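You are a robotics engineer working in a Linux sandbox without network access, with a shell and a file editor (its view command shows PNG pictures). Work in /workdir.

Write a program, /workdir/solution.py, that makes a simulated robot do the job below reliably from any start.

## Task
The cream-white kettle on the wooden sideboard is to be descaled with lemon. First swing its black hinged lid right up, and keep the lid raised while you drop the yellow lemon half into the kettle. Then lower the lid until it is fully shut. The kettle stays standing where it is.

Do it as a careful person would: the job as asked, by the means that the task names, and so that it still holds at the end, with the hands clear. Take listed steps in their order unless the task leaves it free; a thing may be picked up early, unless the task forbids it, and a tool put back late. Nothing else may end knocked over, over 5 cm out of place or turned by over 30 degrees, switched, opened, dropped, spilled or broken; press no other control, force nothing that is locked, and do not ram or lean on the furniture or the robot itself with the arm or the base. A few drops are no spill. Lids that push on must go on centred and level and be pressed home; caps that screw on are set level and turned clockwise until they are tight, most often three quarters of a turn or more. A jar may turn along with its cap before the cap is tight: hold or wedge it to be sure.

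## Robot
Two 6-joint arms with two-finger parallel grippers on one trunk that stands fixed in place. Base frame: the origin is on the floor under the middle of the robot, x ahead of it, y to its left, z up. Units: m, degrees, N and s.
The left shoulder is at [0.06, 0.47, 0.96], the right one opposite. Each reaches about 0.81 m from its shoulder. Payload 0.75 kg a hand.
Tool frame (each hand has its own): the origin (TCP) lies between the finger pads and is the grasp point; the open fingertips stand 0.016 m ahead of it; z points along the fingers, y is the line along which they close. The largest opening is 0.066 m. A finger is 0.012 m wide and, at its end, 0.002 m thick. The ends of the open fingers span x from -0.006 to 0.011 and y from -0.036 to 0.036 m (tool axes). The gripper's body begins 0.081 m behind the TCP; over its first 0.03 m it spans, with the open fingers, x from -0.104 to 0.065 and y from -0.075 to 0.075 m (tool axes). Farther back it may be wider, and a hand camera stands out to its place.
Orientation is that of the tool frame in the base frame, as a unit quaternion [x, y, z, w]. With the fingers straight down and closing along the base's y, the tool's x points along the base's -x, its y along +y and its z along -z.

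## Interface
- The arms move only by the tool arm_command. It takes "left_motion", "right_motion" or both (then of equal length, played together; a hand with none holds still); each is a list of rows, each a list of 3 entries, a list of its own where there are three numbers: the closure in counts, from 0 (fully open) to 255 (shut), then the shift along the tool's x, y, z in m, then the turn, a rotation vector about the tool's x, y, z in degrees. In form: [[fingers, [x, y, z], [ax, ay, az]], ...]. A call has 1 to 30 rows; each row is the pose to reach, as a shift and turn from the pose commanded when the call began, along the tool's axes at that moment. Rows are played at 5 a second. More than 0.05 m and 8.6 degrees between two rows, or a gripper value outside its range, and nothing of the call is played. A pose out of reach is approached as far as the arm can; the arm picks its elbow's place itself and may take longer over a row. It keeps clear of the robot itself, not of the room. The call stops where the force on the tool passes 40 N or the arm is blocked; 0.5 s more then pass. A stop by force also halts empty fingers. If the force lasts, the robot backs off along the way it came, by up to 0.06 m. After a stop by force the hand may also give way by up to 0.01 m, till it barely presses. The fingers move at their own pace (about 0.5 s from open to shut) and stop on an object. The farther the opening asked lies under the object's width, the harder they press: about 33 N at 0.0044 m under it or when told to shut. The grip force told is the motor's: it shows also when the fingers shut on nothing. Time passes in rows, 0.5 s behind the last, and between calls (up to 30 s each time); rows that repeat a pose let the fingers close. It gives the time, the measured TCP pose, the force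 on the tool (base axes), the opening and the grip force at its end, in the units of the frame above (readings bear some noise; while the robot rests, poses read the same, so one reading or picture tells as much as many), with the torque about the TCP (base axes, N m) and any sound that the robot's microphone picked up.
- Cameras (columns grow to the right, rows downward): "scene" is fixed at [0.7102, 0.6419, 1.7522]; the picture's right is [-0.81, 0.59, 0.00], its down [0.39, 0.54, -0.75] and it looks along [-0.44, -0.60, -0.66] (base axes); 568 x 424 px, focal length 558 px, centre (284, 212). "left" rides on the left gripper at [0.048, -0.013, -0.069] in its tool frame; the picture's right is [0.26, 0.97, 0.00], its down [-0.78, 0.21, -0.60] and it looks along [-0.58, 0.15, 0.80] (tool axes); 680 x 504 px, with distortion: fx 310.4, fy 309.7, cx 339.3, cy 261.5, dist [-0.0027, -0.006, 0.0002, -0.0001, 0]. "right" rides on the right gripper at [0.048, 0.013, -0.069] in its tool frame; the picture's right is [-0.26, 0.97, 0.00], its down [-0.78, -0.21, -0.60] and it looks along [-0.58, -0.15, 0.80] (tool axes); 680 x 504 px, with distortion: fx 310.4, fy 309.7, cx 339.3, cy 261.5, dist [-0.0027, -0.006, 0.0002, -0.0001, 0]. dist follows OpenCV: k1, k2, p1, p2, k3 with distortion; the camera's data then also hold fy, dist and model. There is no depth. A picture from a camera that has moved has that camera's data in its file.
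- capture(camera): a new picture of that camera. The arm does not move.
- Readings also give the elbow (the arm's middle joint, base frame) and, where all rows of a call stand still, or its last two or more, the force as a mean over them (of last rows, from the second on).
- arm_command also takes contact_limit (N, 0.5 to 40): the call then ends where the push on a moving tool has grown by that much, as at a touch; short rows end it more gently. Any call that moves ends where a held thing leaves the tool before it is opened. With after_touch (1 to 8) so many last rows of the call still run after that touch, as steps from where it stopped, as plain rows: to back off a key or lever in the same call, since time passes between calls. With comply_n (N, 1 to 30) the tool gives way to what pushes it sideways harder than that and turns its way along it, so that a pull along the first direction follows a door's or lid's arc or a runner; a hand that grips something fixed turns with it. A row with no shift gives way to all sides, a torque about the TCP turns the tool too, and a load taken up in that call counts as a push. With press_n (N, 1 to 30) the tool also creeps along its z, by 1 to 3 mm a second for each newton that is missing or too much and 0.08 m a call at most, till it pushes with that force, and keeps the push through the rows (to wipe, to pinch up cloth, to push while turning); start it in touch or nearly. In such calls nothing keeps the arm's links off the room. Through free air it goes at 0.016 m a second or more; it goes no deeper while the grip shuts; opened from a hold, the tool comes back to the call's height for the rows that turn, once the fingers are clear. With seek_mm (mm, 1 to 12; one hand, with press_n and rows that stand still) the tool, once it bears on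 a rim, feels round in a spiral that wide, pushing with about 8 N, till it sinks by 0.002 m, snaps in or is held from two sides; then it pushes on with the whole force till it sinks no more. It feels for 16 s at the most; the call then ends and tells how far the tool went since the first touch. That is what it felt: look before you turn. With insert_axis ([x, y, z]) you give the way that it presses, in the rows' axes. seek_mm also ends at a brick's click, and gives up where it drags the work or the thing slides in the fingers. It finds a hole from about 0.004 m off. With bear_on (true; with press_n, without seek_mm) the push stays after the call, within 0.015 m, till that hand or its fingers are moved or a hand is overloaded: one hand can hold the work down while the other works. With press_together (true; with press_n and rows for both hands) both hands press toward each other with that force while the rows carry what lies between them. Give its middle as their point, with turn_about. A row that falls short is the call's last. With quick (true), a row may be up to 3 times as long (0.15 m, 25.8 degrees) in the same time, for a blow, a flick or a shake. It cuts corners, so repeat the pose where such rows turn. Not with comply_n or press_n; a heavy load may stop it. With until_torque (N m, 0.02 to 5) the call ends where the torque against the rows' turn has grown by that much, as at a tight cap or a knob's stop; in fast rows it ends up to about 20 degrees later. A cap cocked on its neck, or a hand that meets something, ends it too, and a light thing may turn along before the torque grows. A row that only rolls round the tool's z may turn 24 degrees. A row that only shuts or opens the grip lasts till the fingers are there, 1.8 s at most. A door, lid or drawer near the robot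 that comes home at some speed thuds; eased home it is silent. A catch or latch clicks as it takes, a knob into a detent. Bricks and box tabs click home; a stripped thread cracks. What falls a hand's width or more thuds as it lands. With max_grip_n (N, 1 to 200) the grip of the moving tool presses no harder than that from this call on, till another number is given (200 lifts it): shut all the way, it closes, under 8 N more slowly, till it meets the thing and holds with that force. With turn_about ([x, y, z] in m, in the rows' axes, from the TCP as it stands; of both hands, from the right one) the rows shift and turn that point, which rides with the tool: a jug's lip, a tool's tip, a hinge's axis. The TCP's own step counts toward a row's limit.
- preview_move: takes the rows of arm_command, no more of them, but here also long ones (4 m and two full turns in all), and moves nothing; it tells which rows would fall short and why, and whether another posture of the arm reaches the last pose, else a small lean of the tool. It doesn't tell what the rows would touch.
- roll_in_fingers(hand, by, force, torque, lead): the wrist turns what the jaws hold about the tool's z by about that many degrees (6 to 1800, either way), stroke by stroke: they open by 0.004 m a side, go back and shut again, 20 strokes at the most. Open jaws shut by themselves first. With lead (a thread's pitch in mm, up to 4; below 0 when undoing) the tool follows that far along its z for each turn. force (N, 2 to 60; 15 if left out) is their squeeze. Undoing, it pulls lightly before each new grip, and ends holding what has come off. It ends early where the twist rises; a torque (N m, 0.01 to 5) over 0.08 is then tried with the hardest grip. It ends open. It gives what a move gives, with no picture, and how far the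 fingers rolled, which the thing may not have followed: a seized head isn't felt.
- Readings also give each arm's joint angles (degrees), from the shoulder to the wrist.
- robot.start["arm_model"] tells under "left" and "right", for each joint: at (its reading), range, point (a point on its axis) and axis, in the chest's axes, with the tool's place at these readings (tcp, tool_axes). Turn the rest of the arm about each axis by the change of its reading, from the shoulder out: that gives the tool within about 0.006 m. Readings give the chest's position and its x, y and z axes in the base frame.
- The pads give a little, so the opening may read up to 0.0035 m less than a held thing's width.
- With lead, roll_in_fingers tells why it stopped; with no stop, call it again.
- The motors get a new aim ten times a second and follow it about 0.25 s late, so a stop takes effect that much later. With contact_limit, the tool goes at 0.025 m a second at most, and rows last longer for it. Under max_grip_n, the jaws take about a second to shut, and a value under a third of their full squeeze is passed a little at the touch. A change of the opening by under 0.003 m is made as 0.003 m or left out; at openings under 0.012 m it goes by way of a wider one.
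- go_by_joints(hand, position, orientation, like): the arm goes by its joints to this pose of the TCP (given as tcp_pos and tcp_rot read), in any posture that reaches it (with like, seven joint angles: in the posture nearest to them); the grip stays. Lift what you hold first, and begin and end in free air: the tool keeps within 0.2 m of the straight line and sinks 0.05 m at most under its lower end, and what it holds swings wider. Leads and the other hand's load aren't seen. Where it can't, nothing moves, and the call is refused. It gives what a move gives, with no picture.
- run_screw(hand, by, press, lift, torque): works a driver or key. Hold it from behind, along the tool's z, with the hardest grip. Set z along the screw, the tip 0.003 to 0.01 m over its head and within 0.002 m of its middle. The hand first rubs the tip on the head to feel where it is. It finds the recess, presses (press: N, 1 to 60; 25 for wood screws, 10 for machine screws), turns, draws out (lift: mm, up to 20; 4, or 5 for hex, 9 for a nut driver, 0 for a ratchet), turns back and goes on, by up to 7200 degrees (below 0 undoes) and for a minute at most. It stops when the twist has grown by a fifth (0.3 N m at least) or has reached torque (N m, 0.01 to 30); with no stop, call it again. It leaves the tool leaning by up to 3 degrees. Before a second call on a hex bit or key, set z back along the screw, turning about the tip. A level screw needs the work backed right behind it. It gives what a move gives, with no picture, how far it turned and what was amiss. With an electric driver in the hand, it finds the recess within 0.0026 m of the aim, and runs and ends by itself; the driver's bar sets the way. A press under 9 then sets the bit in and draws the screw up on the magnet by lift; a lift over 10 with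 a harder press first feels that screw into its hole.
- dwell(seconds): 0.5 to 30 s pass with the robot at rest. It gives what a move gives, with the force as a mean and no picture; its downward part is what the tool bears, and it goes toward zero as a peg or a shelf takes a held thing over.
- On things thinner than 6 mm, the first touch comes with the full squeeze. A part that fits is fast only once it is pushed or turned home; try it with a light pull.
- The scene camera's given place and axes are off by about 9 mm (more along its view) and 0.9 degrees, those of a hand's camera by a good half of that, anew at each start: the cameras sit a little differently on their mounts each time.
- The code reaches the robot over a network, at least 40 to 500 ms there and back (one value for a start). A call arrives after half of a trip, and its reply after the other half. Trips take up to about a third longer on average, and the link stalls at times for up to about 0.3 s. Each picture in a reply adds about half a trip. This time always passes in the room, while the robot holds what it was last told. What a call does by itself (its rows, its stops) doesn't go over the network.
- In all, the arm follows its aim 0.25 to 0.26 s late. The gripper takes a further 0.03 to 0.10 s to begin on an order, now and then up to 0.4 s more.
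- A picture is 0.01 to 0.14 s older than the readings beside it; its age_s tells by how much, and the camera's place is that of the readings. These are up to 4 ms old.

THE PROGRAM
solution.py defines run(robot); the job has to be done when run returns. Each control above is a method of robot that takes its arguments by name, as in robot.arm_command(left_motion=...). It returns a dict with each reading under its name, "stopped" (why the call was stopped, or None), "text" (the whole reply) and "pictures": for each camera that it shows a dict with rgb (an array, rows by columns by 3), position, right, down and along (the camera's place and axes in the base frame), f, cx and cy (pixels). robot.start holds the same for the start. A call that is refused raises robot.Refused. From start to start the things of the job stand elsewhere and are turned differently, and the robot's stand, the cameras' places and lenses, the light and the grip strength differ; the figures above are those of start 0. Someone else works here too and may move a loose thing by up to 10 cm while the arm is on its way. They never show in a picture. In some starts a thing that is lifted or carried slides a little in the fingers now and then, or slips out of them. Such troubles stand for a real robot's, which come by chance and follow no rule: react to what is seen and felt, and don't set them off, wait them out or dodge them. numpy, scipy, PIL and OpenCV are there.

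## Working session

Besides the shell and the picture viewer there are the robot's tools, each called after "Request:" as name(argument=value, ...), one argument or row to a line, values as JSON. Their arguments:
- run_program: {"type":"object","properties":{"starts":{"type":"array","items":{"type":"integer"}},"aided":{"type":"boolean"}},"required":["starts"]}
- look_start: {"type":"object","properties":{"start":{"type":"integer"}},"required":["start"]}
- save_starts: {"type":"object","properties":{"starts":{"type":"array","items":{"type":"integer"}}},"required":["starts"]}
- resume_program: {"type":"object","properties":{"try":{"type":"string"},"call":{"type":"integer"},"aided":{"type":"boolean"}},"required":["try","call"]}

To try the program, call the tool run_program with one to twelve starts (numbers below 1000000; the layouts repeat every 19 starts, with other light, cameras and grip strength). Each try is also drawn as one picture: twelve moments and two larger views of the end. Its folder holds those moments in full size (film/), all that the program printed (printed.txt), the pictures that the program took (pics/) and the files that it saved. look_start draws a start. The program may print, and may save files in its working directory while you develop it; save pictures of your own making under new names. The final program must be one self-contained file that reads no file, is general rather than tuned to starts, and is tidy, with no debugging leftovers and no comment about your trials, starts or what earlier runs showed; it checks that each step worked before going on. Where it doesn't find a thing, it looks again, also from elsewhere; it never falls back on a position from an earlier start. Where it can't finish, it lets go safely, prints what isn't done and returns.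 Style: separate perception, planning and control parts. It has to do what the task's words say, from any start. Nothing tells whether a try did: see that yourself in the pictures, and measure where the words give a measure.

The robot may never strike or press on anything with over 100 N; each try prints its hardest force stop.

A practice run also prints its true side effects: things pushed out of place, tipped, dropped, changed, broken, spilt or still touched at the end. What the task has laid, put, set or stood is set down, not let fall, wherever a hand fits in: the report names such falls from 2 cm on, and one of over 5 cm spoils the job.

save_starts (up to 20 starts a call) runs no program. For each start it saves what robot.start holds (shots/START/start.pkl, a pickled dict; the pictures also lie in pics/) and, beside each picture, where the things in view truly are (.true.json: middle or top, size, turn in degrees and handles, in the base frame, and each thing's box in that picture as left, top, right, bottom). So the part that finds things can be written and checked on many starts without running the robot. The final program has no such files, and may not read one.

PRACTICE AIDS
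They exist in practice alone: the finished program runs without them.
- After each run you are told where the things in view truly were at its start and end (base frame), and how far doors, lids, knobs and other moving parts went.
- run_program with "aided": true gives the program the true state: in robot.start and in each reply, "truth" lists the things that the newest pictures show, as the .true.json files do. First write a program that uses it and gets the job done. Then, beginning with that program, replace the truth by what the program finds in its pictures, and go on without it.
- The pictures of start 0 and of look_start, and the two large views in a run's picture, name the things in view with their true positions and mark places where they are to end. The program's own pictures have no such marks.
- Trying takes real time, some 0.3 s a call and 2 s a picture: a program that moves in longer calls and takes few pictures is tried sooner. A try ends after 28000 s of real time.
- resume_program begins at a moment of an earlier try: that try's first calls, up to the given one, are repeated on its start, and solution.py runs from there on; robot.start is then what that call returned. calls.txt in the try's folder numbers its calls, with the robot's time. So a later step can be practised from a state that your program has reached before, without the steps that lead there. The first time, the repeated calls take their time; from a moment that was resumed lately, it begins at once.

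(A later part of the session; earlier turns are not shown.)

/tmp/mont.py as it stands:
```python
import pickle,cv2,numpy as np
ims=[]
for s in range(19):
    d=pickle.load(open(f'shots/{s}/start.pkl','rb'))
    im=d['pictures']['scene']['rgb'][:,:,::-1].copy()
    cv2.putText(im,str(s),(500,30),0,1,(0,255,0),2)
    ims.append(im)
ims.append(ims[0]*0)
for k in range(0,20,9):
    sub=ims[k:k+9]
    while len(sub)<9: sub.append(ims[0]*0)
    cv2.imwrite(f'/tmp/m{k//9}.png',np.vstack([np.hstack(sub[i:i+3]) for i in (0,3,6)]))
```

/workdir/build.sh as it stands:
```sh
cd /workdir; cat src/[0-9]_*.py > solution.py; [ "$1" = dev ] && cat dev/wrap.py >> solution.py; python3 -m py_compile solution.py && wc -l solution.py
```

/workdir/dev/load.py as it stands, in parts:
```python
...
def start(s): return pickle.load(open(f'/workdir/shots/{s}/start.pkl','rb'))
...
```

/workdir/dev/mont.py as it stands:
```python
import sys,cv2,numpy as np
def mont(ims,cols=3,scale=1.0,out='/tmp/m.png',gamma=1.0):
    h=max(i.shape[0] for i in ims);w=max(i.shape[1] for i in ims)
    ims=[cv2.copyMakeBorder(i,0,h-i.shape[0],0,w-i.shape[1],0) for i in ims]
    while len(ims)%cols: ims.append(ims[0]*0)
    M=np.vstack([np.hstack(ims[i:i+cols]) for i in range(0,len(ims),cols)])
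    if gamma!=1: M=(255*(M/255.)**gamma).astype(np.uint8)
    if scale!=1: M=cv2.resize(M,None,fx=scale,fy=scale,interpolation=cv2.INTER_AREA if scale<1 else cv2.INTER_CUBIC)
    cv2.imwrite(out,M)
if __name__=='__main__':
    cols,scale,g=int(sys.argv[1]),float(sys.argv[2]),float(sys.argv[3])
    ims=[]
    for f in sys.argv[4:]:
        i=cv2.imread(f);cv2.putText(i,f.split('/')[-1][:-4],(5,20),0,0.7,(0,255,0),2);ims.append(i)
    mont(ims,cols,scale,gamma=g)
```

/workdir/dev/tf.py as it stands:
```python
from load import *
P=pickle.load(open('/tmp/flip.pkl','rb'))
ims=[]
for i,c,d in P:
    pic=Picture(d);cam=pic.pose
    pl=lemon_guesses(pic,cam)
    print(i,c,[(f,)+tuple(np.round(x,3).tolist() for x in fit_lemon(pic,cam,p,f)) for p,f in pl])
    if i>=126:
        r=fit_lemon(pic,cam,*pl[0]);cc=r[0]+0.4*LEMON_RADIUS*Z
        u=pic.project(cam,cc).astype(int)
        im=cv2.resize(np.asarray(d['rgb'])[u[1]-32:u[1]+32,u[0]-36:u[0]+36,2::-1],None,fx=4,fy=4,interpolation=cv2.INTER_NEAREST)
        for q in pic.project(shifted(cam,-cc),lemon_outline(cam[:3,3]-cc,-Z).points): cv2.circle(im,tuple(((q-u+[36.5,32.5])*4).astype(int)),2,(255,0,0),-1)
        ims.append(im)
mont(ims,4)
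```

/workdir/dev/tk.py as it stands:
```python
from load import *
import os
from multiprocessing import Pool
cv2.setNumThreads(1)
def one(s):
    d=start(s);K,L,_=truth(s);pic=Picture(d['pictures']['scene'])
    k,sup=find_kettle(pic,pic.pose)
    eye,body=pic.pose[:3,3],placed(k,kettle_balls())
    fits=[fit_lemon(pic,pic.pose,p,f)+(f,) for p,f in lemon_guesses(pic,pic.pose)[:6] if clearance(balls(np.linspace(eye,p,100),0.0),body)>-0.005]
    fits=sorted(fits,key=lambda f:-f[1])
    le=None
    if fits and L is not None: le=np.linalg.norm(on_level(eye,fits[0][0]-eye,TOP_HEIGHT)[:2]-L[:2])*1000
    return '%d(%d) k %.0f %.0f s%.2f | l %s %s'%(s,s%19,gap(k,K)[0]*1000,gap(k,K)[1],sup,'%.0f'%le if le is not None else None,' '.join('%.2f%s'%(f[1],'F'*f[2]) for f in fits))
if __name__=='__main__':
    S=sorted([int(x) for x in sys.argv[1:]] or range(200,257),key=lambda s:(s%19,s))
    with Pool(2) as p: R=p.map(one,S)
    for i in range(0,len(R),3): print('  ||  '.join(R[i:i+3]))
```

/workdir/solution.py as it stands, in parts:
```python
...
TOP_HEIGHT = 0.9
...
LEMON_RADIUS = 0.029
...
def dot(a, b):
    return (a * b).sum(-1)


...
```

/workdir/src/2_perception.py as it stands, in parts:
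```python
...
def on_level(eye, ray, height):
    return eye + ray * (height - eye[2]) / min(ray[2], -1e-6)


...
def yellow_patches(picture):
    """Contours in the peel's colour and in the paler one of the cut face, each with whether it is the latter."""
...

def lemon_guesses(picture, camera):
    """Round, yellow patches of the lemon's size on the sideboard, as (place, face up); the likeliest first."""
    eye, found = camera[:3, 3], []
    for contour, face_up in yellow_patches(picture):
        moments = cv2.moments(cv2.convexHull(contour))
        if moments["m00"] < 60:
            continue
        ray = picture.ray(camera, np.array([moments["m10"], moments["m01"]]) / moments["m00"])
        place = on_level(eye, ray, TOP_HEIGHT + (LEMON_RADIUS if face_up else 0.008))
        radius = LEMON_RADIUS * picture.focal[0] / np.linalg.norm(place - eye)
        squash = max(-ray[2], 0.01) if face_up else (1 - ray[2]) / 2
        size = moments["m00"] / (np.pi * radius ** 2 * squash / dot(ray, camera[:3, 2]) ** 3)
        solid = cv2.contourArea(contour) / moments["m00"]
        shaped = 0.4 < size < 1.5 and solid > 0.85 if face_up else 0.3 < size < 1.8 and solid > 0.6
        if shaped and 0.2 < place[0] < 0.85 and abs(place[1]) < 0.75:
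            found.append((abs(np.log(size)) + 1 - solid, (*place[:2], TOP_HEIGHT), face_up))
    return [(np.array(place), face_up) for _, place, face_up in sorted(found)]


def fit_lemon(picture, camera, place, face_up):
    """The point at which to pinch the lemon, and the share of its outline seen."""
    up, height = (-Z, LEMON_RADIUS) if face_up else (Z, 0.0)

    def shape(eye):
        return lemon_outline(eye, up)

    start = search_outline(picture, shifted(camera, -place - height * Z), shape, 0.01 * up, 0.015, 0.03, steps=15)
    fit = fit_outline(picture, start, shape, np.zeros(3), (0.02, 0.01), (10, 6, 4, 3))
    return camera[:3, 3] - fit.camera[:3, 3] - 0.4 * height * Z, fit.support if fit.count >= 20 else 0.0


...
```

```bash
cd /workdir; python3 - <<'E'
p='src/2_perception.py';s=open(p).read()
old=s[s.index("def lemon_guesses"):s.index("def fit_lemon")]
new='''def unevenness(picture, hull):
    inside = cv2.erode(cv2.fillConvexPoly(np.zeros(picture.free.shape, np.uint8), hull, 1), np.ones((5, 5)))
    mean, deviation = cv2.meanStdDev(picture.tone, mask=inside)
    return deviation[0, 0] / max(mean[0, 0], 1e-6)


def lemon_guesses(picture, camera):
    """Round, yellow patches of the lemon's size on the sideboard, as (place, face up); the likeliest first."""
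    eye, found = camera[:3, 3], []
    for contour, face_up in yellow_patches(picture):
        hull = cv2.convexHull(contour)
        moments = cv2.moments(hull)
        if moments["m00"] < 60:
            continue
        ray = picture.ray(camera, np.array([moments["m10"], moments["m01"]]) / moments["m00"])
        place = on_level(eye, ray, TOP_HEIGHT + (LEMON_RADIUS if face_up else 0.008))
        radius = LEMON_RADIUS * picture.focal[0] / np.linalg.norm(place - eye)
        squash = max(-ray[2], 0.01) if face_up else (1 - ray[2]) / 2
        size = moments["m00"] / (np.pi * radius ** 2 * squash / dot(ray, camera[:3, 2]) ** 3)
        solid = cv2.contourArea(contour) / moments["m00"]
        if not (0.3 < size < 1.8 and solid > 0.6 and 0.2 < place[0] < 0.85 and abs(place[1]) < 0.75):
            continue
        if not face_up or (size > 0.55 and solid > 0.85 and unevenness(picture, hull) < 0.02):
            found.append((abs(np.log(size)) + 1 - solid, (*place[:2], TOP_HEIGHT), face_up))
    return [(np.array(place), face_up) for _, place, face_up in sorted(found)]


'''
s=s.replace(old,new);open(p,'w').write(s)
E
python3 dev/tf.py | cut -c1-150; python3 dev/tk.py | grep -o "[0-9]*([0-9]*)[^|]*| l [^|]*F" ; sh build.sh dev; echo 'FAULTS = ["flip"]' >> solution.py; cat dev/fault.py >> solution.py
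```

```text
117 scene [(True, [0.32, 0.321, 0.93], 0.944), (True, [0.319, 0.321, 0.932], 0.944)]
119 left [(True, [0.35, 0.327, 0.92], 0.742), (True, [0.351, 0.327, 0.919], 0.73), (True, [0.56, -0.081, 0.932], 0.0), (True, [0.35, 0.327, 0.92], 0.7
121 left [(True, [0.338, 0.328, 0.925], 0.818), (True, [0.338, 0.328, 0.925], 0.818), (True, [0.338, 0.328, 0.925], 0.818)]
123 left [(True, [0.356, 0.326, 0.923], 0.784), (True, [0.357, 0.326, 0.923], 0.784), (True, [0.585, -0.075, 0.934], 0.0), (True, [0.357, 0.326, 0.923
126 scene [(True, [0.318, 0.321, 0.933], 0.956), (True, [0.319, 0.321, 0.932], 0.967)]
128 left [(True, [0.35, 0.327, 0.92], 0.742), (True, [0.35, 0.327, 0.92], 0.742), (True, [0.35, 0.327, 0.92], 0.742), (True, [0.553, -0.072, 0.935], 0
130 left [(True, [0.341, 0.326, 0.919], 0.773), (True, [0.341, 0.326, 0.919], 0.784), (True, [0.341, 0.326, 0.919], 0.784)]
132 left [(True, [0.357, 0.326, 0.923], 0.784), (True, [0.357, 0.325, 0.923], 0.784), (True, [0.59, -0.076, 0.934], 0.0), (True, [0.357, 0.325, 0.923]
235(7) k 29 1 s0.82 | l 26 0.85 0.38F
255(8) k 9 2 s0.90 | l 9 0.85 0.33F
1616 solution.py
```

Request:
run_program(
  starts=[307],
  aided=true,
)

```text
start 307: the program ran to its end; ended at 255 s after 129 calls; force stops 0; side effects: none; picture: runs/028_start307/film.png
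truly, at the start (base frame, m): kettle lid middle [0.425, 0.059, 1.099], turned to -0.0 degrees (shut 0.0, open 82.0); lemon half middle [0.373, 0.294, 0.915], turned -118.0 degrees; kettle middle [0.417, 0.031, 0.998], turned -104.0 degrees; tea cup middle [0.4, 0.497, 0.944], turned 5.0 degrees; capsule knob middle [0.51, -0.46, 1.02], turned to -0.0 degrees (shut 0.0, open 360.0); toy capsule middle [0.563, -0.451, 1.182], turned -1.0 degrees; toy capsule middle [0.562, -0.514, 1.182], turned 2.0 degrees; toy capsule middle [0.562, -0.39, 1.182], turned 0.0 degrees; tea cup middle [0.4, 0.617, 0.944], turned 0.0 degrees; toy capsule middle [0.562, -0.327, 1.182], turned 7.0 degrees; tea cup middle [0.51, 0.547, 0.944], turned 0.0 degrees; beer ticket key middle [0.436, -0.755, 1.17], slid to -0.0 (shut 0.0, open 0.004); toy capsule middle [0.62, -0.45, 1.182], turned -3.0 degrees; toy capsule middle [0.621, -0.513, 1.182], turned 3.0 degrees; toy capsule middle [0.62, -0.39, 1.182], turned -4.0 degrees; edamame ticket key middle [0.436, -0.755, 1.27], slid to -0.0 (shut 0.0, open 0.004)
truly, at the end (base frame, m): kettle lid middle [0.426, 0.056, 1.099], turned to -0.0 degrees (shut 0.0, open 82.0); kettle middle [0.419, 0.029, 0.998], turned -104.0 degrees; edamame ticket key middle [0.436, -0.755, 1.27], slid to -0.0 (shut 0.0, open 0.004); tea cup middle [0.4, 0.497, 0.944], turned 5.0 degrees; toy capsule middle [0.563, -0.451, 1.182], turned -1.0 degrees; toy capsule middle [0.562, -0.514, 1.182], turned 2.0 degrees; toy capsule middle [0.562, -0.39, 1.182], turned 0.0 degrees; toy capsule middle [0.562, -0.327, 1.182], turned 7.0 degrees
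truly, parts that move: kettle lid turns from 0 (shut) to 82 (open) degrees: -0 at the start, -0 to 82 on the way, -0 at the end; capsule knob turns from 0 (shut) to 360 (open) degrees: -0 at the start, -0 to -0 on the way, -0 at the end; beer ticket key slides from 0 (shut) to 4 (open) mm: -0 at the start, -0 to -0 on the way, -0 at the end; edamame ticket key slides from 0 (shut) to 4 (open) mm: -0 at the start, -0 to -0 on the way, -0 at the end; kettle switch turns from 0 (shut) to 14 (open) degrees: -0 at the start, -0 to -0 on the way, 0 at the end; candle drawer slides from 0 (shut) to 320 (open) mm: 0 at the start, 0 to 0 on the way, 0 at the end; guest stick drawer slides from 0 (shut) to 320 (open) mm: 0 at the start, 0 to 0 on the way, 0 at the end
FAULT flip
Setback: the lemon is not in the fingers.
```

```bash
cd /workdir; sed -n '/FAULT/,$p' runs/028_start307/notes.txt | head -30; ls runs/028_start307/fit*.jpg | tail -16 | head -15 | tr '\n' ' '; python3 dev/mont.py 4 0.45 1 $(ls runs/028_start307/fit*.jpg | tail -16)
```

```text
FAULT flip
truth []
SETBACK the lemon is not in the fingers
lemons [0.334, 0.321, 0.924, 0.759] [0.334, 0.321, 0.924, 0.759]
lemons [0.334, 0.326, 0.92, 0.859] [0.334, 0.326, 0.92, 0.859] [0.334, 0.326, 0.92, 0.859]
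lemon grip -90.0 -10.0
lemons [0.336, 0.327, 0.92, 0.833] [0.336, 0.327, 0.92, 0.833] [0.336, 0.327, 0.92, 0.833]
lemons [0.338, 0.327, 0.92, 0.773] [0.338, 0.327, 0.92, 0.761] [0.338, 0.327, 0.92, 0.773]
ease [0.836, -0.229, -0.274] 0.229
lemon width 0.053
ease [2.2, 0.1, -2.7] 0.096
lemon width 0.053
dropped ['thud', 'thud']
lemons
lemons
lid 62.2 64.2 0.023 [0.5, 0.0, 1.2] [-0.3, -1.1, -1.9] 12
lid 42.4 43.4 0.023 [-0.3, 1.4, 0.1] [0.1, -0.4, -1.4] 22
lid 22.7 24.2 0.023 [-0.3, 2.1, 0.8] [0.3, -0.5, -1.6] 19
lid 2.9 3.8 0.023 [-0.4, 2.1, 0.6] [0.1, -0.1, -1.0] 23
catch -2 3.5 0.023 [-1.0, 3.0, 0.0] [0.0, -0.0, -2.0] [6.0, 8.0, 8.0] 
catch -4 2.6 0.023 [-1.0, 2.0, 0.0] [0.0, 1.0, -4.0] [1.0, -7.0, 5.0] 
catch -6 1.8 0.023 [-1.0, 3.0, 0.0] [-0.0, 1.0, -5.0] [-2.0, -14.0, 5.0] 
catch -8 0.6 0.023 [-1.0, 2.0, -1.0] [-0.0, 1.0, -5.0] [-2.0, -13.0, 7.0] 
relaxed -0.273
sight right 0.6 93 [1.4, -0.4, 1.0] 1.5
ajar -0.25 ['thud', 'thud', 'click']
runs/028_start307/fit11.jpg runs/028_start307/fit12.jpg runs/028_start307/fit13.jpg runs/028_start307/fit14.jpg runs/028_start307/fit15.jpg runs/028_start307/fit16.jpg runs/028_start307/fit17.jpg runs/028_start307/fit18.jpg runs/028_start307/fit19.jpg runs/028_start307/fit20.jpg runs/028_start307/fit21.jpg runs/028_start307/fit22.jpg runs/028_start307/fit23.jpg runs/028_start307/fit24.jpg runs/028_start307/fit25.jpg 
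```

View /tmp/m.png

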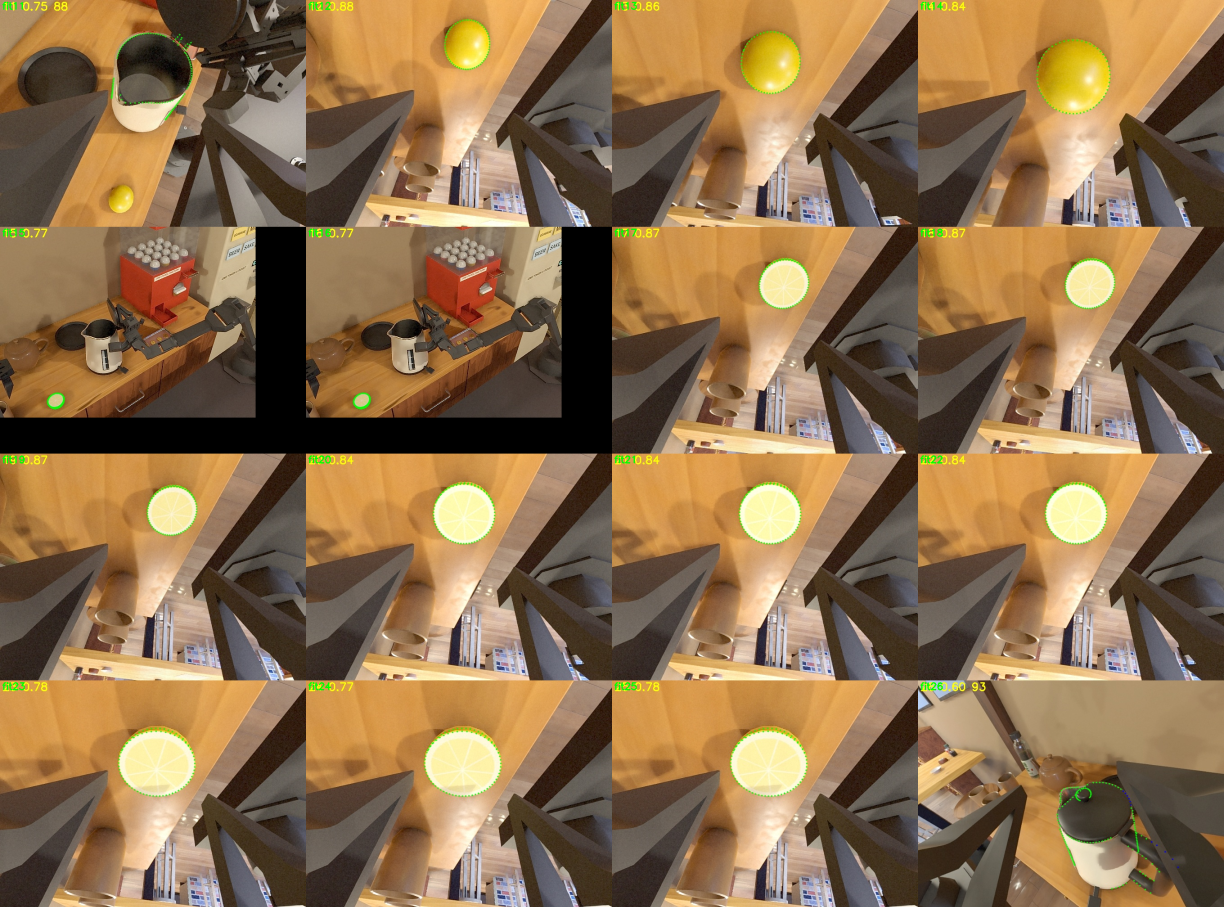

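```bash
cd /workdir; cp -r src src_v15; sh build.sh dev; echo 'FAULTS = ["carry", "rim", "knob"]' >> solution.py; cat dev/fault.py >> solution.py; python3 - <<'E'
import pickle,numpy as np
for s in range(200,257):
    d=pickle.load(open(f'/workdir/shots/{s}/start.pkl','rb'))
    print(s,s%19,["carry","rim","knob"][int(sum(np.asarray(d['pictures']['scene']['position'])*1e4))%3],end=' | ')
E
```

```text
1616 solution.py
200 10 carry | 201 11 rim | 202 12 carry | 203 13 rim | 204 14 carry | 205 15 knob | 206 16 rim | 207 17 rim | 208 18 knob | 209 0 carry | 210 1 knob | 211 2 knob | 212 3 knob | 213 4 knob | 214 5 rim | 215 6 knob | 216 7 carry | 217 8 carry | 218 9 rim | 219 10 rim | 220 11 rim | 221 12 carry | 222 13 rim | 223 14 carry | 224 15 rim | 225 16 carry | 226 17 knob | 227 18 knob | 228 0 carry | 229 1 knob | 230 2 knob | 231 3 knob | 232 4 knob | 233 5 carry | 234 6 carry | 235 7 rim | 236 8 carry | 237 9 carry | 238 10 carry | 239 11 knob | 240 12 rim | 241 13 carry | 242 14 knob | 243 15 knob | 244 16 rim | 245 17 rim | 246 18 carry | 247 0 rim | 248 1 carry | 249 2 rim | 250 3 carry | 251 4 carry | 252 5 knob | 253 6 rim | 254 7 knob | 255 8 knob | 256 9 rim | 
```

Request:
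run_program(
  starts=[204,233,201,218,214,205,210,226],
  aided=true,
)

```text
start 204: the program ran to its end; ended at 266 s after 131 calls; force stops 0; side effects: none; picture: runs/029_start204/film.png
truly, at the start (base frame, m): kettle lid middle [0.361, 0.071, 1.099], turned to -0.0 degrees (shut 0.0, open 82.0); lemon half middle [0.361, 0.325, 0.915], turned 38.0 degrees; kettle middle [0.389, 0.07, 0.998], turned 0.0 degrees; tea cup middle [0.328, 0.45, 0.944], turned 5.0 degrees; tea cup middle [0.328, 0.57, 0.944], turned 0.0 degrees; capsule knob middle [0.51, -0.41, 1.02], turned to -0.0 degrees (shut 0.0, open 360.0); tea cup middle [0.438, 0.5, 0.944], turned 0.0 degrees; toy capsule middle [0.562, -0.464, 1.182], turned 2.0 degrees; toy capsule middle [0.563, -0.401, 1.182], turned -1.0 degrees; beer ticket key middle [0.436, -0.705, 1.17], slid to -0.0 (shut 0.0, open 0.004); toy capsule middle [0.562, -0.34, 1.182], turned 0.0 degrees; toy capsule middle [0.62, -0.4, 1.182], turned -3.0 degrees; teapot lid middle [0.548, 0.296, 1.029], turned -90.0 degrees; toy capsule middle [0.62, -0.34, 1.182], turned -4.0 degrees; green tea bottle cap middle [0.64, 0.57, 1.111], turned -90.0 degrees; teapot middle [0.548, 0.3, 0.959], turned -90.0 degrees
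truly, at the end (base frame, m): kettle lid middle [0.364, 0.068, 1.099], turned to -0.0 degrees (shut 0.0, open 82.0); kettle middle [0.391, 0.066, 0.998], turned -3.0 degrees; tea cup middle [0.328, 0.45, 0.944], turned 5.0 degrees; tea cup middle [0.328, 0.57, 0.944], turned 0.0 degrees; tea cup middle [0.438, 0.5, 0.944], turned 0.0 degrees; teapot lid middle [0.548, 0.296, 1.029], turned -90.0 degrees
truly, parts that move: kettle lid turns from 0 (shut) to 82 (open) degrees: -0 at the start, -0 to 81.2 on the way, -0 at the end; capsule knob turns from 0 (shut) to 360 (open) degrees: -0 at the start, -0 to -0 on the way, -0 at the end; beer ticket key slides from 0 (shut) to 4 (open) mm: -0 at the start, -0 to -0 on the way, -0 at the end; candle drawer slides from 0 (shut) to 320 (open) mm: 0 at the start, 0 to 0 on the way, 0 at the end; kettle switch turns from 0 (shut) to 14 (open) degrees: -0 at the start, -0 to -0 on the way, 0 at the end; guest stick drawer slides from 0 (shut) to 320 (open) mm: 0 at the start, 0 to 0 on the way, 0 at the end
FAULT carry
Setback: the lemon is not in the fingers.

start 233: the program ran to its end; ended at 248 s after 133 calls; force stops 0; side effects: none; picture: runs/029_start233/film.png
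truly, at the start (base frame, m): kettle lid middle [0.436, 0.006, 1.099], turned to -0.0 degrees (shut 0.0, open 82.0); lemon half middle [0.39, 0.203, 0.915], turned 133.0 degrees; kettle middle [0.434, -0.022, 0.998], turned -94.0 degrees; tea cup middle [0.4, 0.521, 0.944], turned 0.0 degrees; tea cup middle [0.4, 0.401, 0.944], turned 5.0 degrees; capsule knob middle [0.51, -0.51, 1.02], turned to -0.0 degrees (shut 0.0, open 360.0); toy capsule middle [0.562, -0.44, 1.182], turned 0.0 degrees; toy capsule middle [0.563, -0.501, 1.182], turned -1.0 degrees; toy capsule middle [0.562, -0.377, 1.182], turned 7.0 degrees; tea cup middle [0.51, 0.451, 0.944], turned 0.0 degrees; brass token middle [0.38, -0.31, 0.905], turned -160.0 degrees; toy capsule middle [0.62, -0.44, 1.182], turned -4.0 degrees; brass token middle [0.38, -0.27, 0.905], turned 73.0 degrees; token tray middle [0.38, -0.27, 0.906], turned 0.0 degrees; toy capsule middle [0.622, -0.376, 1.182], turned -1.0 degrees; green tea bottle cap middle [0.64, 0.47, 1.111], turned -90.0 degrees
truly, at the end (base frame, m): kettle lid middle [0.44, 0.001, 1.099], turned to -0.0 degrees (shut 0.0, open 82.0); kettle middle [0.437, -0.026, 0.998], turned -97.0 degrees; tea cup middle [0.4, 0.401, 0.944], turned 5.0 degrees; toy capsule middle [0.563, -0.501, 1.182], turned -1.0 degrees; toy capsule middle [0.562, -0.44, 1.182], turned 0.0 degrees; toy capsule middle [0.562, -0.564, 1.182], turned 2.0 degrees; toy capsule middle [0.562, -0.377, 1.182], turned 7.0 degrees; tea cup middle [0.4, 0.521, 0.944], turned 0.0 degrees; toy capsule middle [0.62, -0.5, 1.182], turned -3.0 degrees; toy capsule middle [0.62, -0.44, 1.182], turned -4.0 degrees
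truly, parts that move: kettle lid turns from 0 (shut) to 82 (open) degrees: -0 at the start, -0 to 82 on the way, -0 at the end; capsule knob turns from 0 (shut) to 360 (open) degrees: -0 at the start, -0 to -0 on the way, -0 at the end; kettle switch turns from 0 (shut) to 14 (open) degrees: -0 at the start, -0 to -0 on the way, 0 at the end; candle drawer slides from 0 (shut) to 320 (open) mm: 0 at the start, 0 to 0 on the way, 0 at the end; guest stick drawer slides from 0 (shut) to 320 (open) mm: 0 at the start, 0 to 0 on the way, 0 at the end
FAULT carry
Setback: the lemon is not in the fingers.

start 201: the program ran to its end; ended at 281 s after 169 calls; force stops 0; side effects: none; picture: runs/029_start201/film.png
truly, at the start (base frame, m): kettle lid middle [0.499, -0.004, 1.099], turned to -0.0 degrees (shut 0.0, open 82.0); lemon half middle [0.439, 0.195, 0.915], turned -6.0 degrees; kettle middle [0.503, -0.032, 0.998], turned -81.0 degrees; tea cup middle [0.5, 0.401, 0.944], turned 0.0 degrees; brass token middle [0.48, -0.46, 0.905], turned -160.0 degrees; brass token middle [0.48, -0.42, 0.905], turned 73.0 degrees; token tray middle [0.48, -0.42, 0.906], turned 0.0 degrees; brass token middle [0.48, -0.38, 0.905], turned -92.0 degrees; tea cup middle [0.5, 0.281, 0.944], turned 5.0 degrees; toy capsule middle [0.662, -0.527, 1.182], turned 7.0 degrees; toy capsule middle [0.662, -0.59, 1.182], turned 0.0 degrees; capsule knob middle [0.61, -0.66, 1.02], turned to -0.0 degrees (shut 0.0, open 360.0); toy capsule middle [0.663, -0.651, 1.182], turned -1.0 degrees; tea cup middle [0.61, 0.331, 0.944], turned 0.0 degrees; toy capsule middle [0.722, -0.526, 1.182], turned -1.0 degrees; toy capsule middle [0.662, -0.714, 1.182],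 turned 2.0 degrees
truly, at the end (base frame, m): kettle lid middle [0.505, -0.01, 1.099], turned to -0.0 degrees (shut 0.0, open 82.0); kettle middle [0.507, -0.038, 0.998], turned -84.0 degrees; tea cup middle [0.5, 0.401, 0.944], turned 0.0 degrees; tea cup middle [0.5, 0.281, 0.944], turned 5.0 degrees
truly, parts that move: kettle lid turns from 0 (shut) to 82 (open) degrees: -0 at the start, -0 to 77.2 on the way, -0 at the end; capsule knob turns from 0 (shut) to 360 (open) degrees: -0 at the start, -0 to -0 on the way, -0 at the end; kettle switch turns from 0 (shut) to 14 (open) degrees: -0 at the start, -0 to -0 on the way, 0 at the end; candle drawer slides from 0 (shut) to 320 (open) mm: 0 at the start, 0 to 0 on the way, 0 at the end; guest stick drawer slides from 0 (shut) to 320 (open) mm: 0 at the start, 0 to 0 on the way, 0 at the end
FAULT rim
Setback: the lemon is not in the fingers.
Setback: the lemon was not found.
Setback: the lemon was not found.
Setback: the lemon was not found.
Setback: the lemon was not found.
Setback: the lemon was not found.
Setback: the lemon was not found.
Setback: the lemon was not found.
Not done: the lemon is not in the kettle.

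start 218: the program ran to its end; ended at 356 s after 160 calls; force stops 0; side effects: none; picture: runs/029_start218/film.png
truly, at the start (base frame, m): kettle lid middle [0.433, 0.062, 1.099], turned to -0.0 degrees (shut 0.0, open 82.0); lemon half middle [0.416, 0.22, 0.915], turned -143.0 degrees; kettle middle [0.461, 0.061, 0.998], turned 0.0 degrees; tea cup middle [0.4, 0.441, 0.944], turned 5.0 degrees; capsule knob middle [0.51, -0.46, 1.02], turned to -0.0 degrees (shut 0.0, open 360.0); tea cup middle [0.4, 0.561, 0.944], turned 0.0 degrees; toy capsule middle [0.563, -0.451, 1.182], turned -1.0 degrees; toy capsule middle [0.562, -0.514, 1.182], turned 2.0 degrees; toy capsule middle [0.562, -0.39, 1.182], turned 0.0 degrees; toy capsule middle [0.562, -0.327, 1.182], turned 7.0 degrees; tea cup middle [0.51, 0.491, 0.944], turned 0.0 degrees; beer ticket key middle [0.436, -0.755, 1.17], slid to -0.0 (shut 0.0, open 0.004); toy capsule middle [0.62, -0.45, 1.182], turned -3.0 degrees; toy capsule middle [0.621, -0.513, 1.182], turned 3.0 degrees; toy capsule middle [0.62, -0.39, 1.182], turned -4.0 degrees; brass token middle [0.38, -0.26, 0.905], turned -160.0 degrees
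truly, at the end (base frame, m): kettle lid middle [0.435, 0.057, 1.099], turned to -0.0 degrees (shut 0.0, open 82.0); lemon half middle [0.358, 0.23, 0.918], turned 132.0 degrees; kettle middle [0.463, 0.055, 0.998], turned -4.0 degrees; tea cup middle [0.4, 0.441, 0.944], turned 5.0 degrees; green tea bottle cap middle [0.64, 0.52, 1.111], turned -90.0 degrees; tea cup middle [0.51, 0.491, 0.944], turned 0.0 degrees; teapot lid middle [0.62, 0.287, 1.029], turned -90.0 degrees
truly, parts that move: kettle lid turns from 0 (shut) to 82 (open) degrees: -0 at the start, -0 to 81.6 on the way, -0 at the end; capsule knob turns from 0 (shut) to 360 (open) degrees: -0 at the start, -0 to -0 on the way, -0 at the end; beer ticket key slides from 0 (shut) to 4 (open) mm: -0 at the start, -0 to -0 on the way, -0 at the end; candle drawer slides from 0 (shut) to 320 (open) mm: 0 at the start, 0 to 0 on the way, 0 at the end; kettle switch turns from 0 (shut) to 14 (open) degrees: -0 at the start, -0 to -0 on the way, 0 at the end; guest stick drawer slides from 0 (shut) to 320 (open) mm: 0 at the start, 0 to 0 on the way, 0 at the end
FAULT rim
Setback: the lemon is not in the fingers.
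Setback: the lemon has moved.
Setback: the lemon is not where it was seen.
Setback: the lemon is not where it was seen.
Setback: the lemon is not where it was seen.
Setback: the lemon is not where it was seen.
Setback: the lemon is not where it was seen.
Setback: the lemon is not where it was seen.
Not done: the lemon is not in the kettle.

start 214: the program ran to its end; ended at 305 s after 174 calls; force stops 1, the hardest at 40 N; side effects: none; picture: runs/029_start214/film.png
truly, at the start (base frame, m): kettle lid middle [0.436, 0.006, 1.099], turned to -0.0 degrees (shut 0.0, open 82.0); lemon half middle [0.39, 0.203, 0.915], turned 133.0 degrees; kettle middle [0.434, -0.022, 0.998], turned -94.0 degrees; tea cup middle [0.4, 0.521, 0.944], turned 0.0 degrees; tea cup middle [0.4, 0.401, 0.944], turned 5.0 degrees; capsule knob middle [0.51, -0.51, 1.02], turned to -0.0 degrees (shut 0.0, open 360.0); toy capsule middle [0.562, -0.44, 1.182], turned 0.0 degrees; toy capsule middle [0.563, -0.501, 1.182], turned -1.0 degrees; toy capsule middle [0.562, -0.377, 1.182], turned 7.0 degrees; tea cup middle [0.51, 0.451, 0.944], turned 0.0 degrees; brass token middle [0.38, -0.31, 0.905], turned -160.0 degrees; toy capsule middle [0.62, -0.44, 1.182], turned -4.0 degrees; brass token middle [0.38, -0.27, 0.905], turned 73.0 degrees; token tray middle [0.38, -0.27, 0.906], turned 0.0 degrees; toy capsule middle [0.622, -0.376, 1.182], turned -1.0 degrees; green tea bottle cap middle [0.64, 0.47, 1.111], turned -90.0 degrees
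truly, at the end (base frame, m): kettle lid middle [0.441, -0.003, 1.099], turned to -0.0 degrees (shut 0.0, open 82.0); kettle middle [0.438, -0.031, 0.998], turned -94.0 degrees; tea cup middle [0.4, 0.401, 0.944], turned 5.0 degrees; ramen ticket key middle [0.436, -0.805, 1.37], slid to -0.0 (shut 0.0, open 0.004); tea cup middle [0.4, 0.521, 0.944], turned 0.0 degrees; edamame ticket key middle [0.436, -0.805, 1.27], slid to -0.0 (shut 0.0, open 0.004); toy capsule middle [0.563, -0.501, 1.182], turned -1.0 degrees; toy capsule middle [0.562, -0.44, 1.182], turned 0.0 degrees; toy capsule middle [0.562, -0.564, 1.182], turned 2.0 degrees; tea cup middle [0.51, 0.451, 0.944], turned 0.0 degrees; toy capsule middle [0.562, -0.377, 1.182], turned 7.0 degrees; green tea bottle cap middle [0.64, 0.47, 1.111], turned -90.0 degrees; toy capsule middle [0.62, -0.5, 1.182], turned -3.0 degrees; toy capsule middle [0.62, -0.44, 1.182], turned -4.0 degrees; toy capsule middle [0.621, -0.563, 1.182], turned 3.0 degrees
truly, parts that move: kettle lid turns from 0 (shut) to 82 (open) degrees: -0 at the start, -0 to 82 on the way, -0 at the end; capsule knob turns from 0 (shut) to 360 (open) degrees: -0 at the start, -0 to -0 on the way, -0 at the end; kettle switch turns from 0 (shut) to 14 (open) degrees: -0 at the start, -0 to -0 on the way, 0 at the end; candle drawer slides from 0 (shut) to 320 (open) mm: 0 at the start, 0 to 0 on the way, 0 at the end; guest stick drawer slides from 0 (shut) to 320 (open) mm: 0 at the start, 0 to 0 on the way, 0 at the end; ramen ticket key slides from 0 (shut) to 4 (open) mm: -0 at the start, -0 to -0 on the way, -0 at the end; edamame ticket key slides from 0 (shut) to 4 (open) mm: -0 at the start, -0 to -0 on the way, -0 at the end
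FAULT rim
Setback: the lemon is not in the fingers.
Setback: the left arm was stopped: stopped in row 3 (left hand): the force on the tool passed its limit at 40 N (the readings are from after the stop) (hand on the other arm); the commanded pose is now the measured one.
Setback: the lemon was not found.
Setback: the lemon was not found.
Setback: the lemon was not found.
Setback: the lemon was not found.
Setback: the lemon was not found.
Setback: the lemon was not found.
Not done: the lemon is not in the kettle.

start 205: the program ran to its end; ended at 232 s after 113 calls; force stops 0; side effects: none; picture: runs/029_start205/film.png
truly, at the start (base frame, m): kettle lid middle [0.388, 0.021, 1.099], turned to -0.0 degrees (shut 0.0, open 82.0); lemon half middle [0.354, 0.193, 0.915], turned -5.0 degrees; kettle middle [0.416, 0.02, 0.998], turned 0.0 degrees; tea cup middle [0.355, 0.52, 0.944], turned 0.0 degrees; tea cup middle [0.355, 0.4, 0.944], turned 5.0 degrees; capsule knob middle [0.51, -0.46, 1.02], turned to -0.0 degrees (shut 0.0, open 360.0); toy capsule middle [0.563, -0.451, 1.182], turned -1.0 degrees; toy capsule middle [0.562, -0.514, 1.182], turned 2.0 degrees; toy capsule middle [0.562, -0.39, 1.182], turned 0.0 degrees; tea cup middle [0.465, 0.45, 0.944], turned 0.0 degrees; toy capsule middle [0.562, -0.327, 1.182], turned 7.0 degrees; beer ticket key middle [0.436, -0.755, 1.17], slid to -0.0 (shut 0.0, open 0.004); toy capsule middle [0.62, -0.39, 1.182], turned -4.0 degrees; brass token middle [0.38, -0.26, 0.905], turned -160.0 degrees; green tea bottle cap middle [0.64, 0.52, 1.111], turned -90.0 degrees; toy capsule middle [0.622, -0.326, 1.182], turned -1.0 degrees
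truly, at the end (base frame, m): kettle lid middle [0.389, 0.017, 1.099], turned to -0.0 degrees (shut 0.0, open 82.0); kettle middle [0.417, 0.015, 0.998], turned -3.0 degrees; tea cup middle [0.355, 0.4, 0.944], turned 5.0 degrees; tea cup middle [0.355, 0.52, 0.944], turned 0.0 degrees; tea cup middle [0.465, 0.45, 0.944], turned 0.0 degrees
truly, parts that move: kettle lid turns from 0 (shut) to 82 (open) degrees: -0 at the start, -0 to 82 on the way, -0 at the end; capsule knob turns from 0 (shut) to 360 (open) degrees: -0 at the start, -0 to -0 on the way, -0 at the end; beer ticket key slides from 0 (shut) to 4 (open) mm: -0 at the start, -0 to -0 on the way, -0 at the end; kettle switch turns from 0 (shut) to 14 (open) degrees: -0 at the start, -0 to -0 on the way, 0 at the end; guest stick drawer slides from 0 (shut) to 320 (open) mm: 0 at the start, 0 to 0 on the way, 0 at the end; candle drawer slides from 0 (shut) to 320 (open) mm: 0 at the start, 0 to 0 on the way, 0 at the end
FAULT knob

start 210: the program ran to its end; ended at 274 s after 115 calls; force stops 0; side effects: none; picture: runs/029_start210/film.png
truly, at the start (base frame, m): kettle lid middle [0.433, -0.056, 1.099], turned to -0.0 degrees (shut 0.0, open 82.0); lemon half middle [0.365, 0.123, 0.915], turned -21.0 degrees; kettle middle [0.461, -0.057, 0.998], turned 0.0 degrees; tea cup middle [0.4, 0.443, 0.944], turned 0.0 degrees; capsule knob middle [0.51, -0.46, 1.02], turned to -0.0 degrees (shut 0.0, open 360.0); toy capsule middle [0.563, -0.451, 1.182], turned -1.0 degrees; toy capsule middle [0.562, -0.514, 1.182], turned 2.0 degrees; toy capsule middle [0.562, -0.39, 1.182], turned 0.0 degrees; tea cup middle [0.4, 0.323, 0.944], turned 5.0 degrees; toy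 capsule middle [0.562, -0.327, 1.182], turned 7.0 degrees; beer ticket key middle [0.436, -0.755, 1.17], slid to -0.0 (shut 0.0, open 0.004); tea cup middle [0.51, 0.373, 0.944], turned 0.0 degrees; toy capsule middle [0.62, -0.45, 1.182], turned -3.0 degrees; toy capsule middle [0.621, -0.513, 1.182], turned 3.0 degrees; toy capsule middle [0.62, -0.39, 1.182], turned -4.0 degrees; edamame ticket key middle [0.436, -0.755, 1.27], slid to -0.0 (shut 0.0, open 0.004)
truly, at the end (base frame, m): kettle lid middle [0.433, -0.056, 1.099], turned to -0.0 degrees (shut 0.0, open 82.0); kettle middle [0.461, -0.056, 0.998], turned 0.0 degrees; tea cup middle [0.4, 0.323, 0.944], turned 5.0 degrees; tea cup middle [0.4, 0.443, 0.944], turned 0.0 degrees
truly, parts that move: kettle lid turns from 0 (shut) to 82 (open) degrees: -0 at the start, -0 to 82 on the way, -0 at the end; capsule knob turns from 0 (shut) to 360 (open) degrees: -0 at the start, -0 to -0 on the way, -0 at the end; beer ticket key slides from 0 (shut) to 4 (open) mm: -0 at the start, -0 to -0 on the way, -0 at the end; edamame ticket key slides from 0 (shut) to 4 (open) mm: -0 at the start, -0 to -0 on the way, -0 at the end; candle drawer slides from 0 (shut) to 320 (open) mm: 0 at the start, 0 to 0 on the way, 0 at the end; kettle switch turns from 0 (shut) to 14 (open) degrees: -0 at the start, -0 to -0 on the way, 0 at the end; guest stick drawer slides from 0 (shut) to 320 (open) mm: 0 at the start, 0 to 0 on the way, 0 at the end
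FAULT knob

start 226: the program ran to its end; ended at 208 s after 112 calls; force stops 0; side effects: none; picture: runs/029_start226/film.png
truly, at the start (base frame, m): kettle lid middle [0.486, 0.031, 1.099], turned to -0.0 degrees (shut 0.0, open 82.0); lemon half middle [0.443, 0.239, 0.915], turned 54.0 degrees; kettle middle [0.477, 0.004, 0.998], turned -109.0 degrees; tea cup middle [0.45, 0.434, 0.944], turned 5.0 degrees; tea cup middle [0.45, 0.554, 0.944], turned 0.0 degrees; capsule knob middle [0.56, -0.51, 1.02], turned to -0.0 degrees (shut 0.0, open 360.0); toy capsule middle [0.612, -0.44, 1.182], turned 0.0 degrees; toy capsule middle [0.613, -0.501, 1.182], turned -1.0 degrees; brass token middle [0.43, -0.31, 0.905], turned -160.0 degrees; toy capsule middle [0.612, -0.377, 1.182], turned 7.0 degrees; tea cup middle [0.56, 0.484, 0.944], turned 0.0 degrees; brass token middle [0.43, -0.27, 0.905], turned 73.0 degrees; token tray middle [0.43, -0.27, 0.906], turned 0.0 degrees; brass token middle [0.43, -0.23, 0.905], turned -92.0 degrees; toy capsule middle [0.67, -0.44, 1.182], turned -4.0 degrees; toy capsule middle [0.672, -0.376, 1.182], turned -1.0 degrees
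truly, at the end (base frame, m): kettle lid middle [0.486, 0.031, 1.099], turned to -0.0 degrees (shut 0.0, open 82.0); kettle middle [0.476, 0.005, 0.998], turned -110.0 degrees; ramen ticket key middle [0.486, -0.805, 1.37], slid to -0.0 (shut 0.0, open 0.004); tea cup middle [0.45, 0.434, 0.944], turned 5.0 degrees; edamame ticket key middle [0.486, -0.805, 1.27], slid to -0.0 (shut 0.0, open 0.004); toy capsule middle [0.613, -0.501, 1.182], turned -1.0 degrees; toy capsule middle [0.612, -0.44, 1.182], turned 0.0 degrees
truly, parts that move: kettle lid turns from 0 (shut) to 82 (open) degrees: -0 at the start, -0 to 82 on the way, -0 at the end; capsule knob turns from 0 (shut) to 360 (open) degrees: -0 at the start, -0 to -0 on the way, -0 at the end; kettle switch turns from 0 (shut) to 14 (open) degrees: -0 at the start, -0 to -0 on the way, 0 at the end; guest stick drawer slides from 0 (shut) to 320 (open) mm: 0 at the start, 0 to 0 on the way, 0 at the end; candle drawer slides from 0 (shut) to 320 (open) mm: 0 at the start, 0 to 0 on the way, 0 at the end; ramen ticket key slides from 0 (shut) to 4 (open) mm: -0 at the start, -0 to -0 on the way, -0 at the end; edamame ticket key slides from 0 (shut) to 4 (open) mm: -0 at the start, -0 to -0 on the way, -0 at the end
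FAULT knob
```

```bash
cd /workdir; for s in 201 218 214; do echo == $s; sed -n '/FAULT/,$p' runs/029_start$s/notes.txt | head -16 | cut -c1-200; python3 - <<E
import pickle
log=pickle.load(open('runs/029_start$s/log.pkl','rb'))
print([(i,r.get('heard')) for i,(n,k,r) in enumerate(log) if r.get('heard') or r.get('stopped')])
E
done; ls runs/029_start218/*.jpg | tail -22 | tr '\n' ' '; ls runs/029_start201/pics/*scene.png runs/029_start214/pics/*scene.png
```

```text
== 201
FAULT rim
truth [{'name': 'lemon half', 'centre': [0.477, 0.022, 0.931], 'size': [0.058, 0.058, 0.03], 'yaw': -84.0, 'tilt': 180, 'foot_top_z': [0.916, 0.946]}]
SETBACK the lemon is not in the fingers
lemons
lemons
lemons
lemons
SETBACK the lemon was not found
lemons
lemons
lemons
lemons
SETBACK the lemon was not found
lemons
lemons
lemons
[(89, 'thud'), (163, 'click')]
== 218
FAULT rim
truth [{'name': 'lemon half', 'centre': [0.358, 0.23, 0.918], 'size': [0.058, 0.058, 0.03], 'yaw': 132.0, 'tilt': 146, 'foot_top_z': [0.888, 0.948]}]
SETBACK the lemon is not in the fingers
lemons [0.383, 0.224, 0.885, 0.478]
lemons [0.367, 0.252, 0.929, 0.465] [0.367, 0.252, 0.929, 0.453]
lemons [0.369, 0.254, 0.927, 0.652] [0.369, 0.254, 0.927, 0.652]
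lemon grip -90.0 -10.0
lemons [0.368, 0.25, 0.929, 0.501] [0.368, 0.25, 0.929, 0.501]
lemons [0.364, 0.263, 0.912, 0.604]
SETBACK the lemon has moved
lemons [0.383, 0.224, 0.885, 0.478]
lemons [0.368, 0.255, 0.924, 0.403] [0.368, 0.255, 0.924, 0.379]
SETBACK the lemon is not where it was seen
lemons [0.383, 0.224, 0.885, 0.528]
lemons [0.368, 0.255, 0.924, 0.44] [0.367, 0.255, 0.924, 0.416]
SETBACK the lemon is not where it was seen
[(86, 'thud'), (154, 'click')]
== 214
FAULT rim
truth [{'name': 'lemon half', 'centre': [0.463, -0.006, 0.931], 'size': [0.058, 0.058, 0.03], 'yaw': -101.0, 'tilt': 180, 'foot_top_z': [0.916, 0.946]}]
SETBACK the lemon is not in the fingers
lemons
lemons [0.405, -0.665, 0.917, 0.585]
SETBACK the left arm was stopped: stopped in row 3 (left hand): the force on t
lemons
lemons
lemons
lemons
SETBACK the lemon was not found
lemons
lemons
lemons
lemons [0.219, -0.671, 0.917, 0.0]
SETBACK the lemon was not found
[(86, 'thud'), (98, None), (167, 'click')]
runs/029_start218/fit22.jpg runs/029_start218/fit23.jpg runs/029_start218/fit24.jpg runs/029_start218/fit25.jpg runs/029_start218/fit26.jpg runs/029_start218/fit27.jpg runs/029_start218/fit28.jpg runs/029_start218/fit29.jpg runs/029_start218/fit30.jpg runs/029_start218/fit31.jpg runs/029_start218/fit32.jpg runs/029_start218/fit33.jpg runs/029_start218/fit34.jpg runs/029_start218/fit35.jpg runs/029_start218/fit36.jpg runs/029_start218/fit37.jpg runs/029_start218/fit38.jpg runs/029_start218/fit39.jpg runs/029_start218/fit40.jpg runs/029_start218/fit41.jpg runs/029_start218/fit42.jpg runs/029_start218/fit43.jpg runs/029_start201/pics/000_scene.png
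runs/029_start201/pics/001_scene.png
runs/029_start201/pics/002_scene.png
runs/029_start201/pics/113_scene.png
runs/029_start201/pics/120_scene.png
runs/029_start201/pics/130_scene.png
runs/029_start201/pics/140_scene.png
runs/029_start201/pics/150_scene.png
runs/029_start201/pics/160_scene.png
runs/029_start201/pics/170_scene.png
runs/029_start201/pics/179_scene.png
runs/029_start214/pics/000_scene.png
runs/029_start214/pics/001_scene.png
runs/029_start214/pics/002_scene.png
runs/029_start214/pics/110_scene.png
runs/029_start214/pics/117_scene.png
runs/029_start214/pics/127_scene.png
runs/029_start214/pics/137_scene.png
runs/029_start214/pics/147_scene.png
runs/029_start214/pics/157_scene.png
runs/029_start214/pics/167_scene.png
runs/029_start214/pics/176_scene.png
```

```bash
cd /workdir; ls runs/029_start214/pics | grep png | tr '\n' ' '; ls runs/029_start214/*.jpg | tail -4; python3 dev/mont.py 4 0.46 1 runs/029_start218/fit1[5-9].jpg runs/029_start218/fit2[0-6].jpg $(ls runs/029_start214/*.jpg | tail -n +16 | head -4)
```

```text
000_left.png 000_right.png 000_scene.png 001_scene.png 002_scene.png 006_right.png 012_right.png 015_right.png 017_right.png 024_left.png 031_left.png 065_right.png 069_right.png 071_right.png 076_right.png 087_left.png 094_left.png 096_left.png 098_left.png 110_scene.png 117_scene.png 119_left.png 127_scene.png 129_left.png 131_left.png 133_left.png 137_scene.png 139_left.png 141_left.png 143_left.png 147_scene.png 149_left.png 151_left.png 153_left.png 157_scene.png 159_left.png 161_left.png 163_left.png 167_scene.png 169_left.png 171_left.png 173_left.png 176_scene.png 178_left.png 180_left.png 182_left.png 202_right.png runs/029_start214/fit14.jpg
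runs/029_start214/fit15.jpg
runs/029_start214/fit16.jpg
runs/029_start214/fit17.jpg
```

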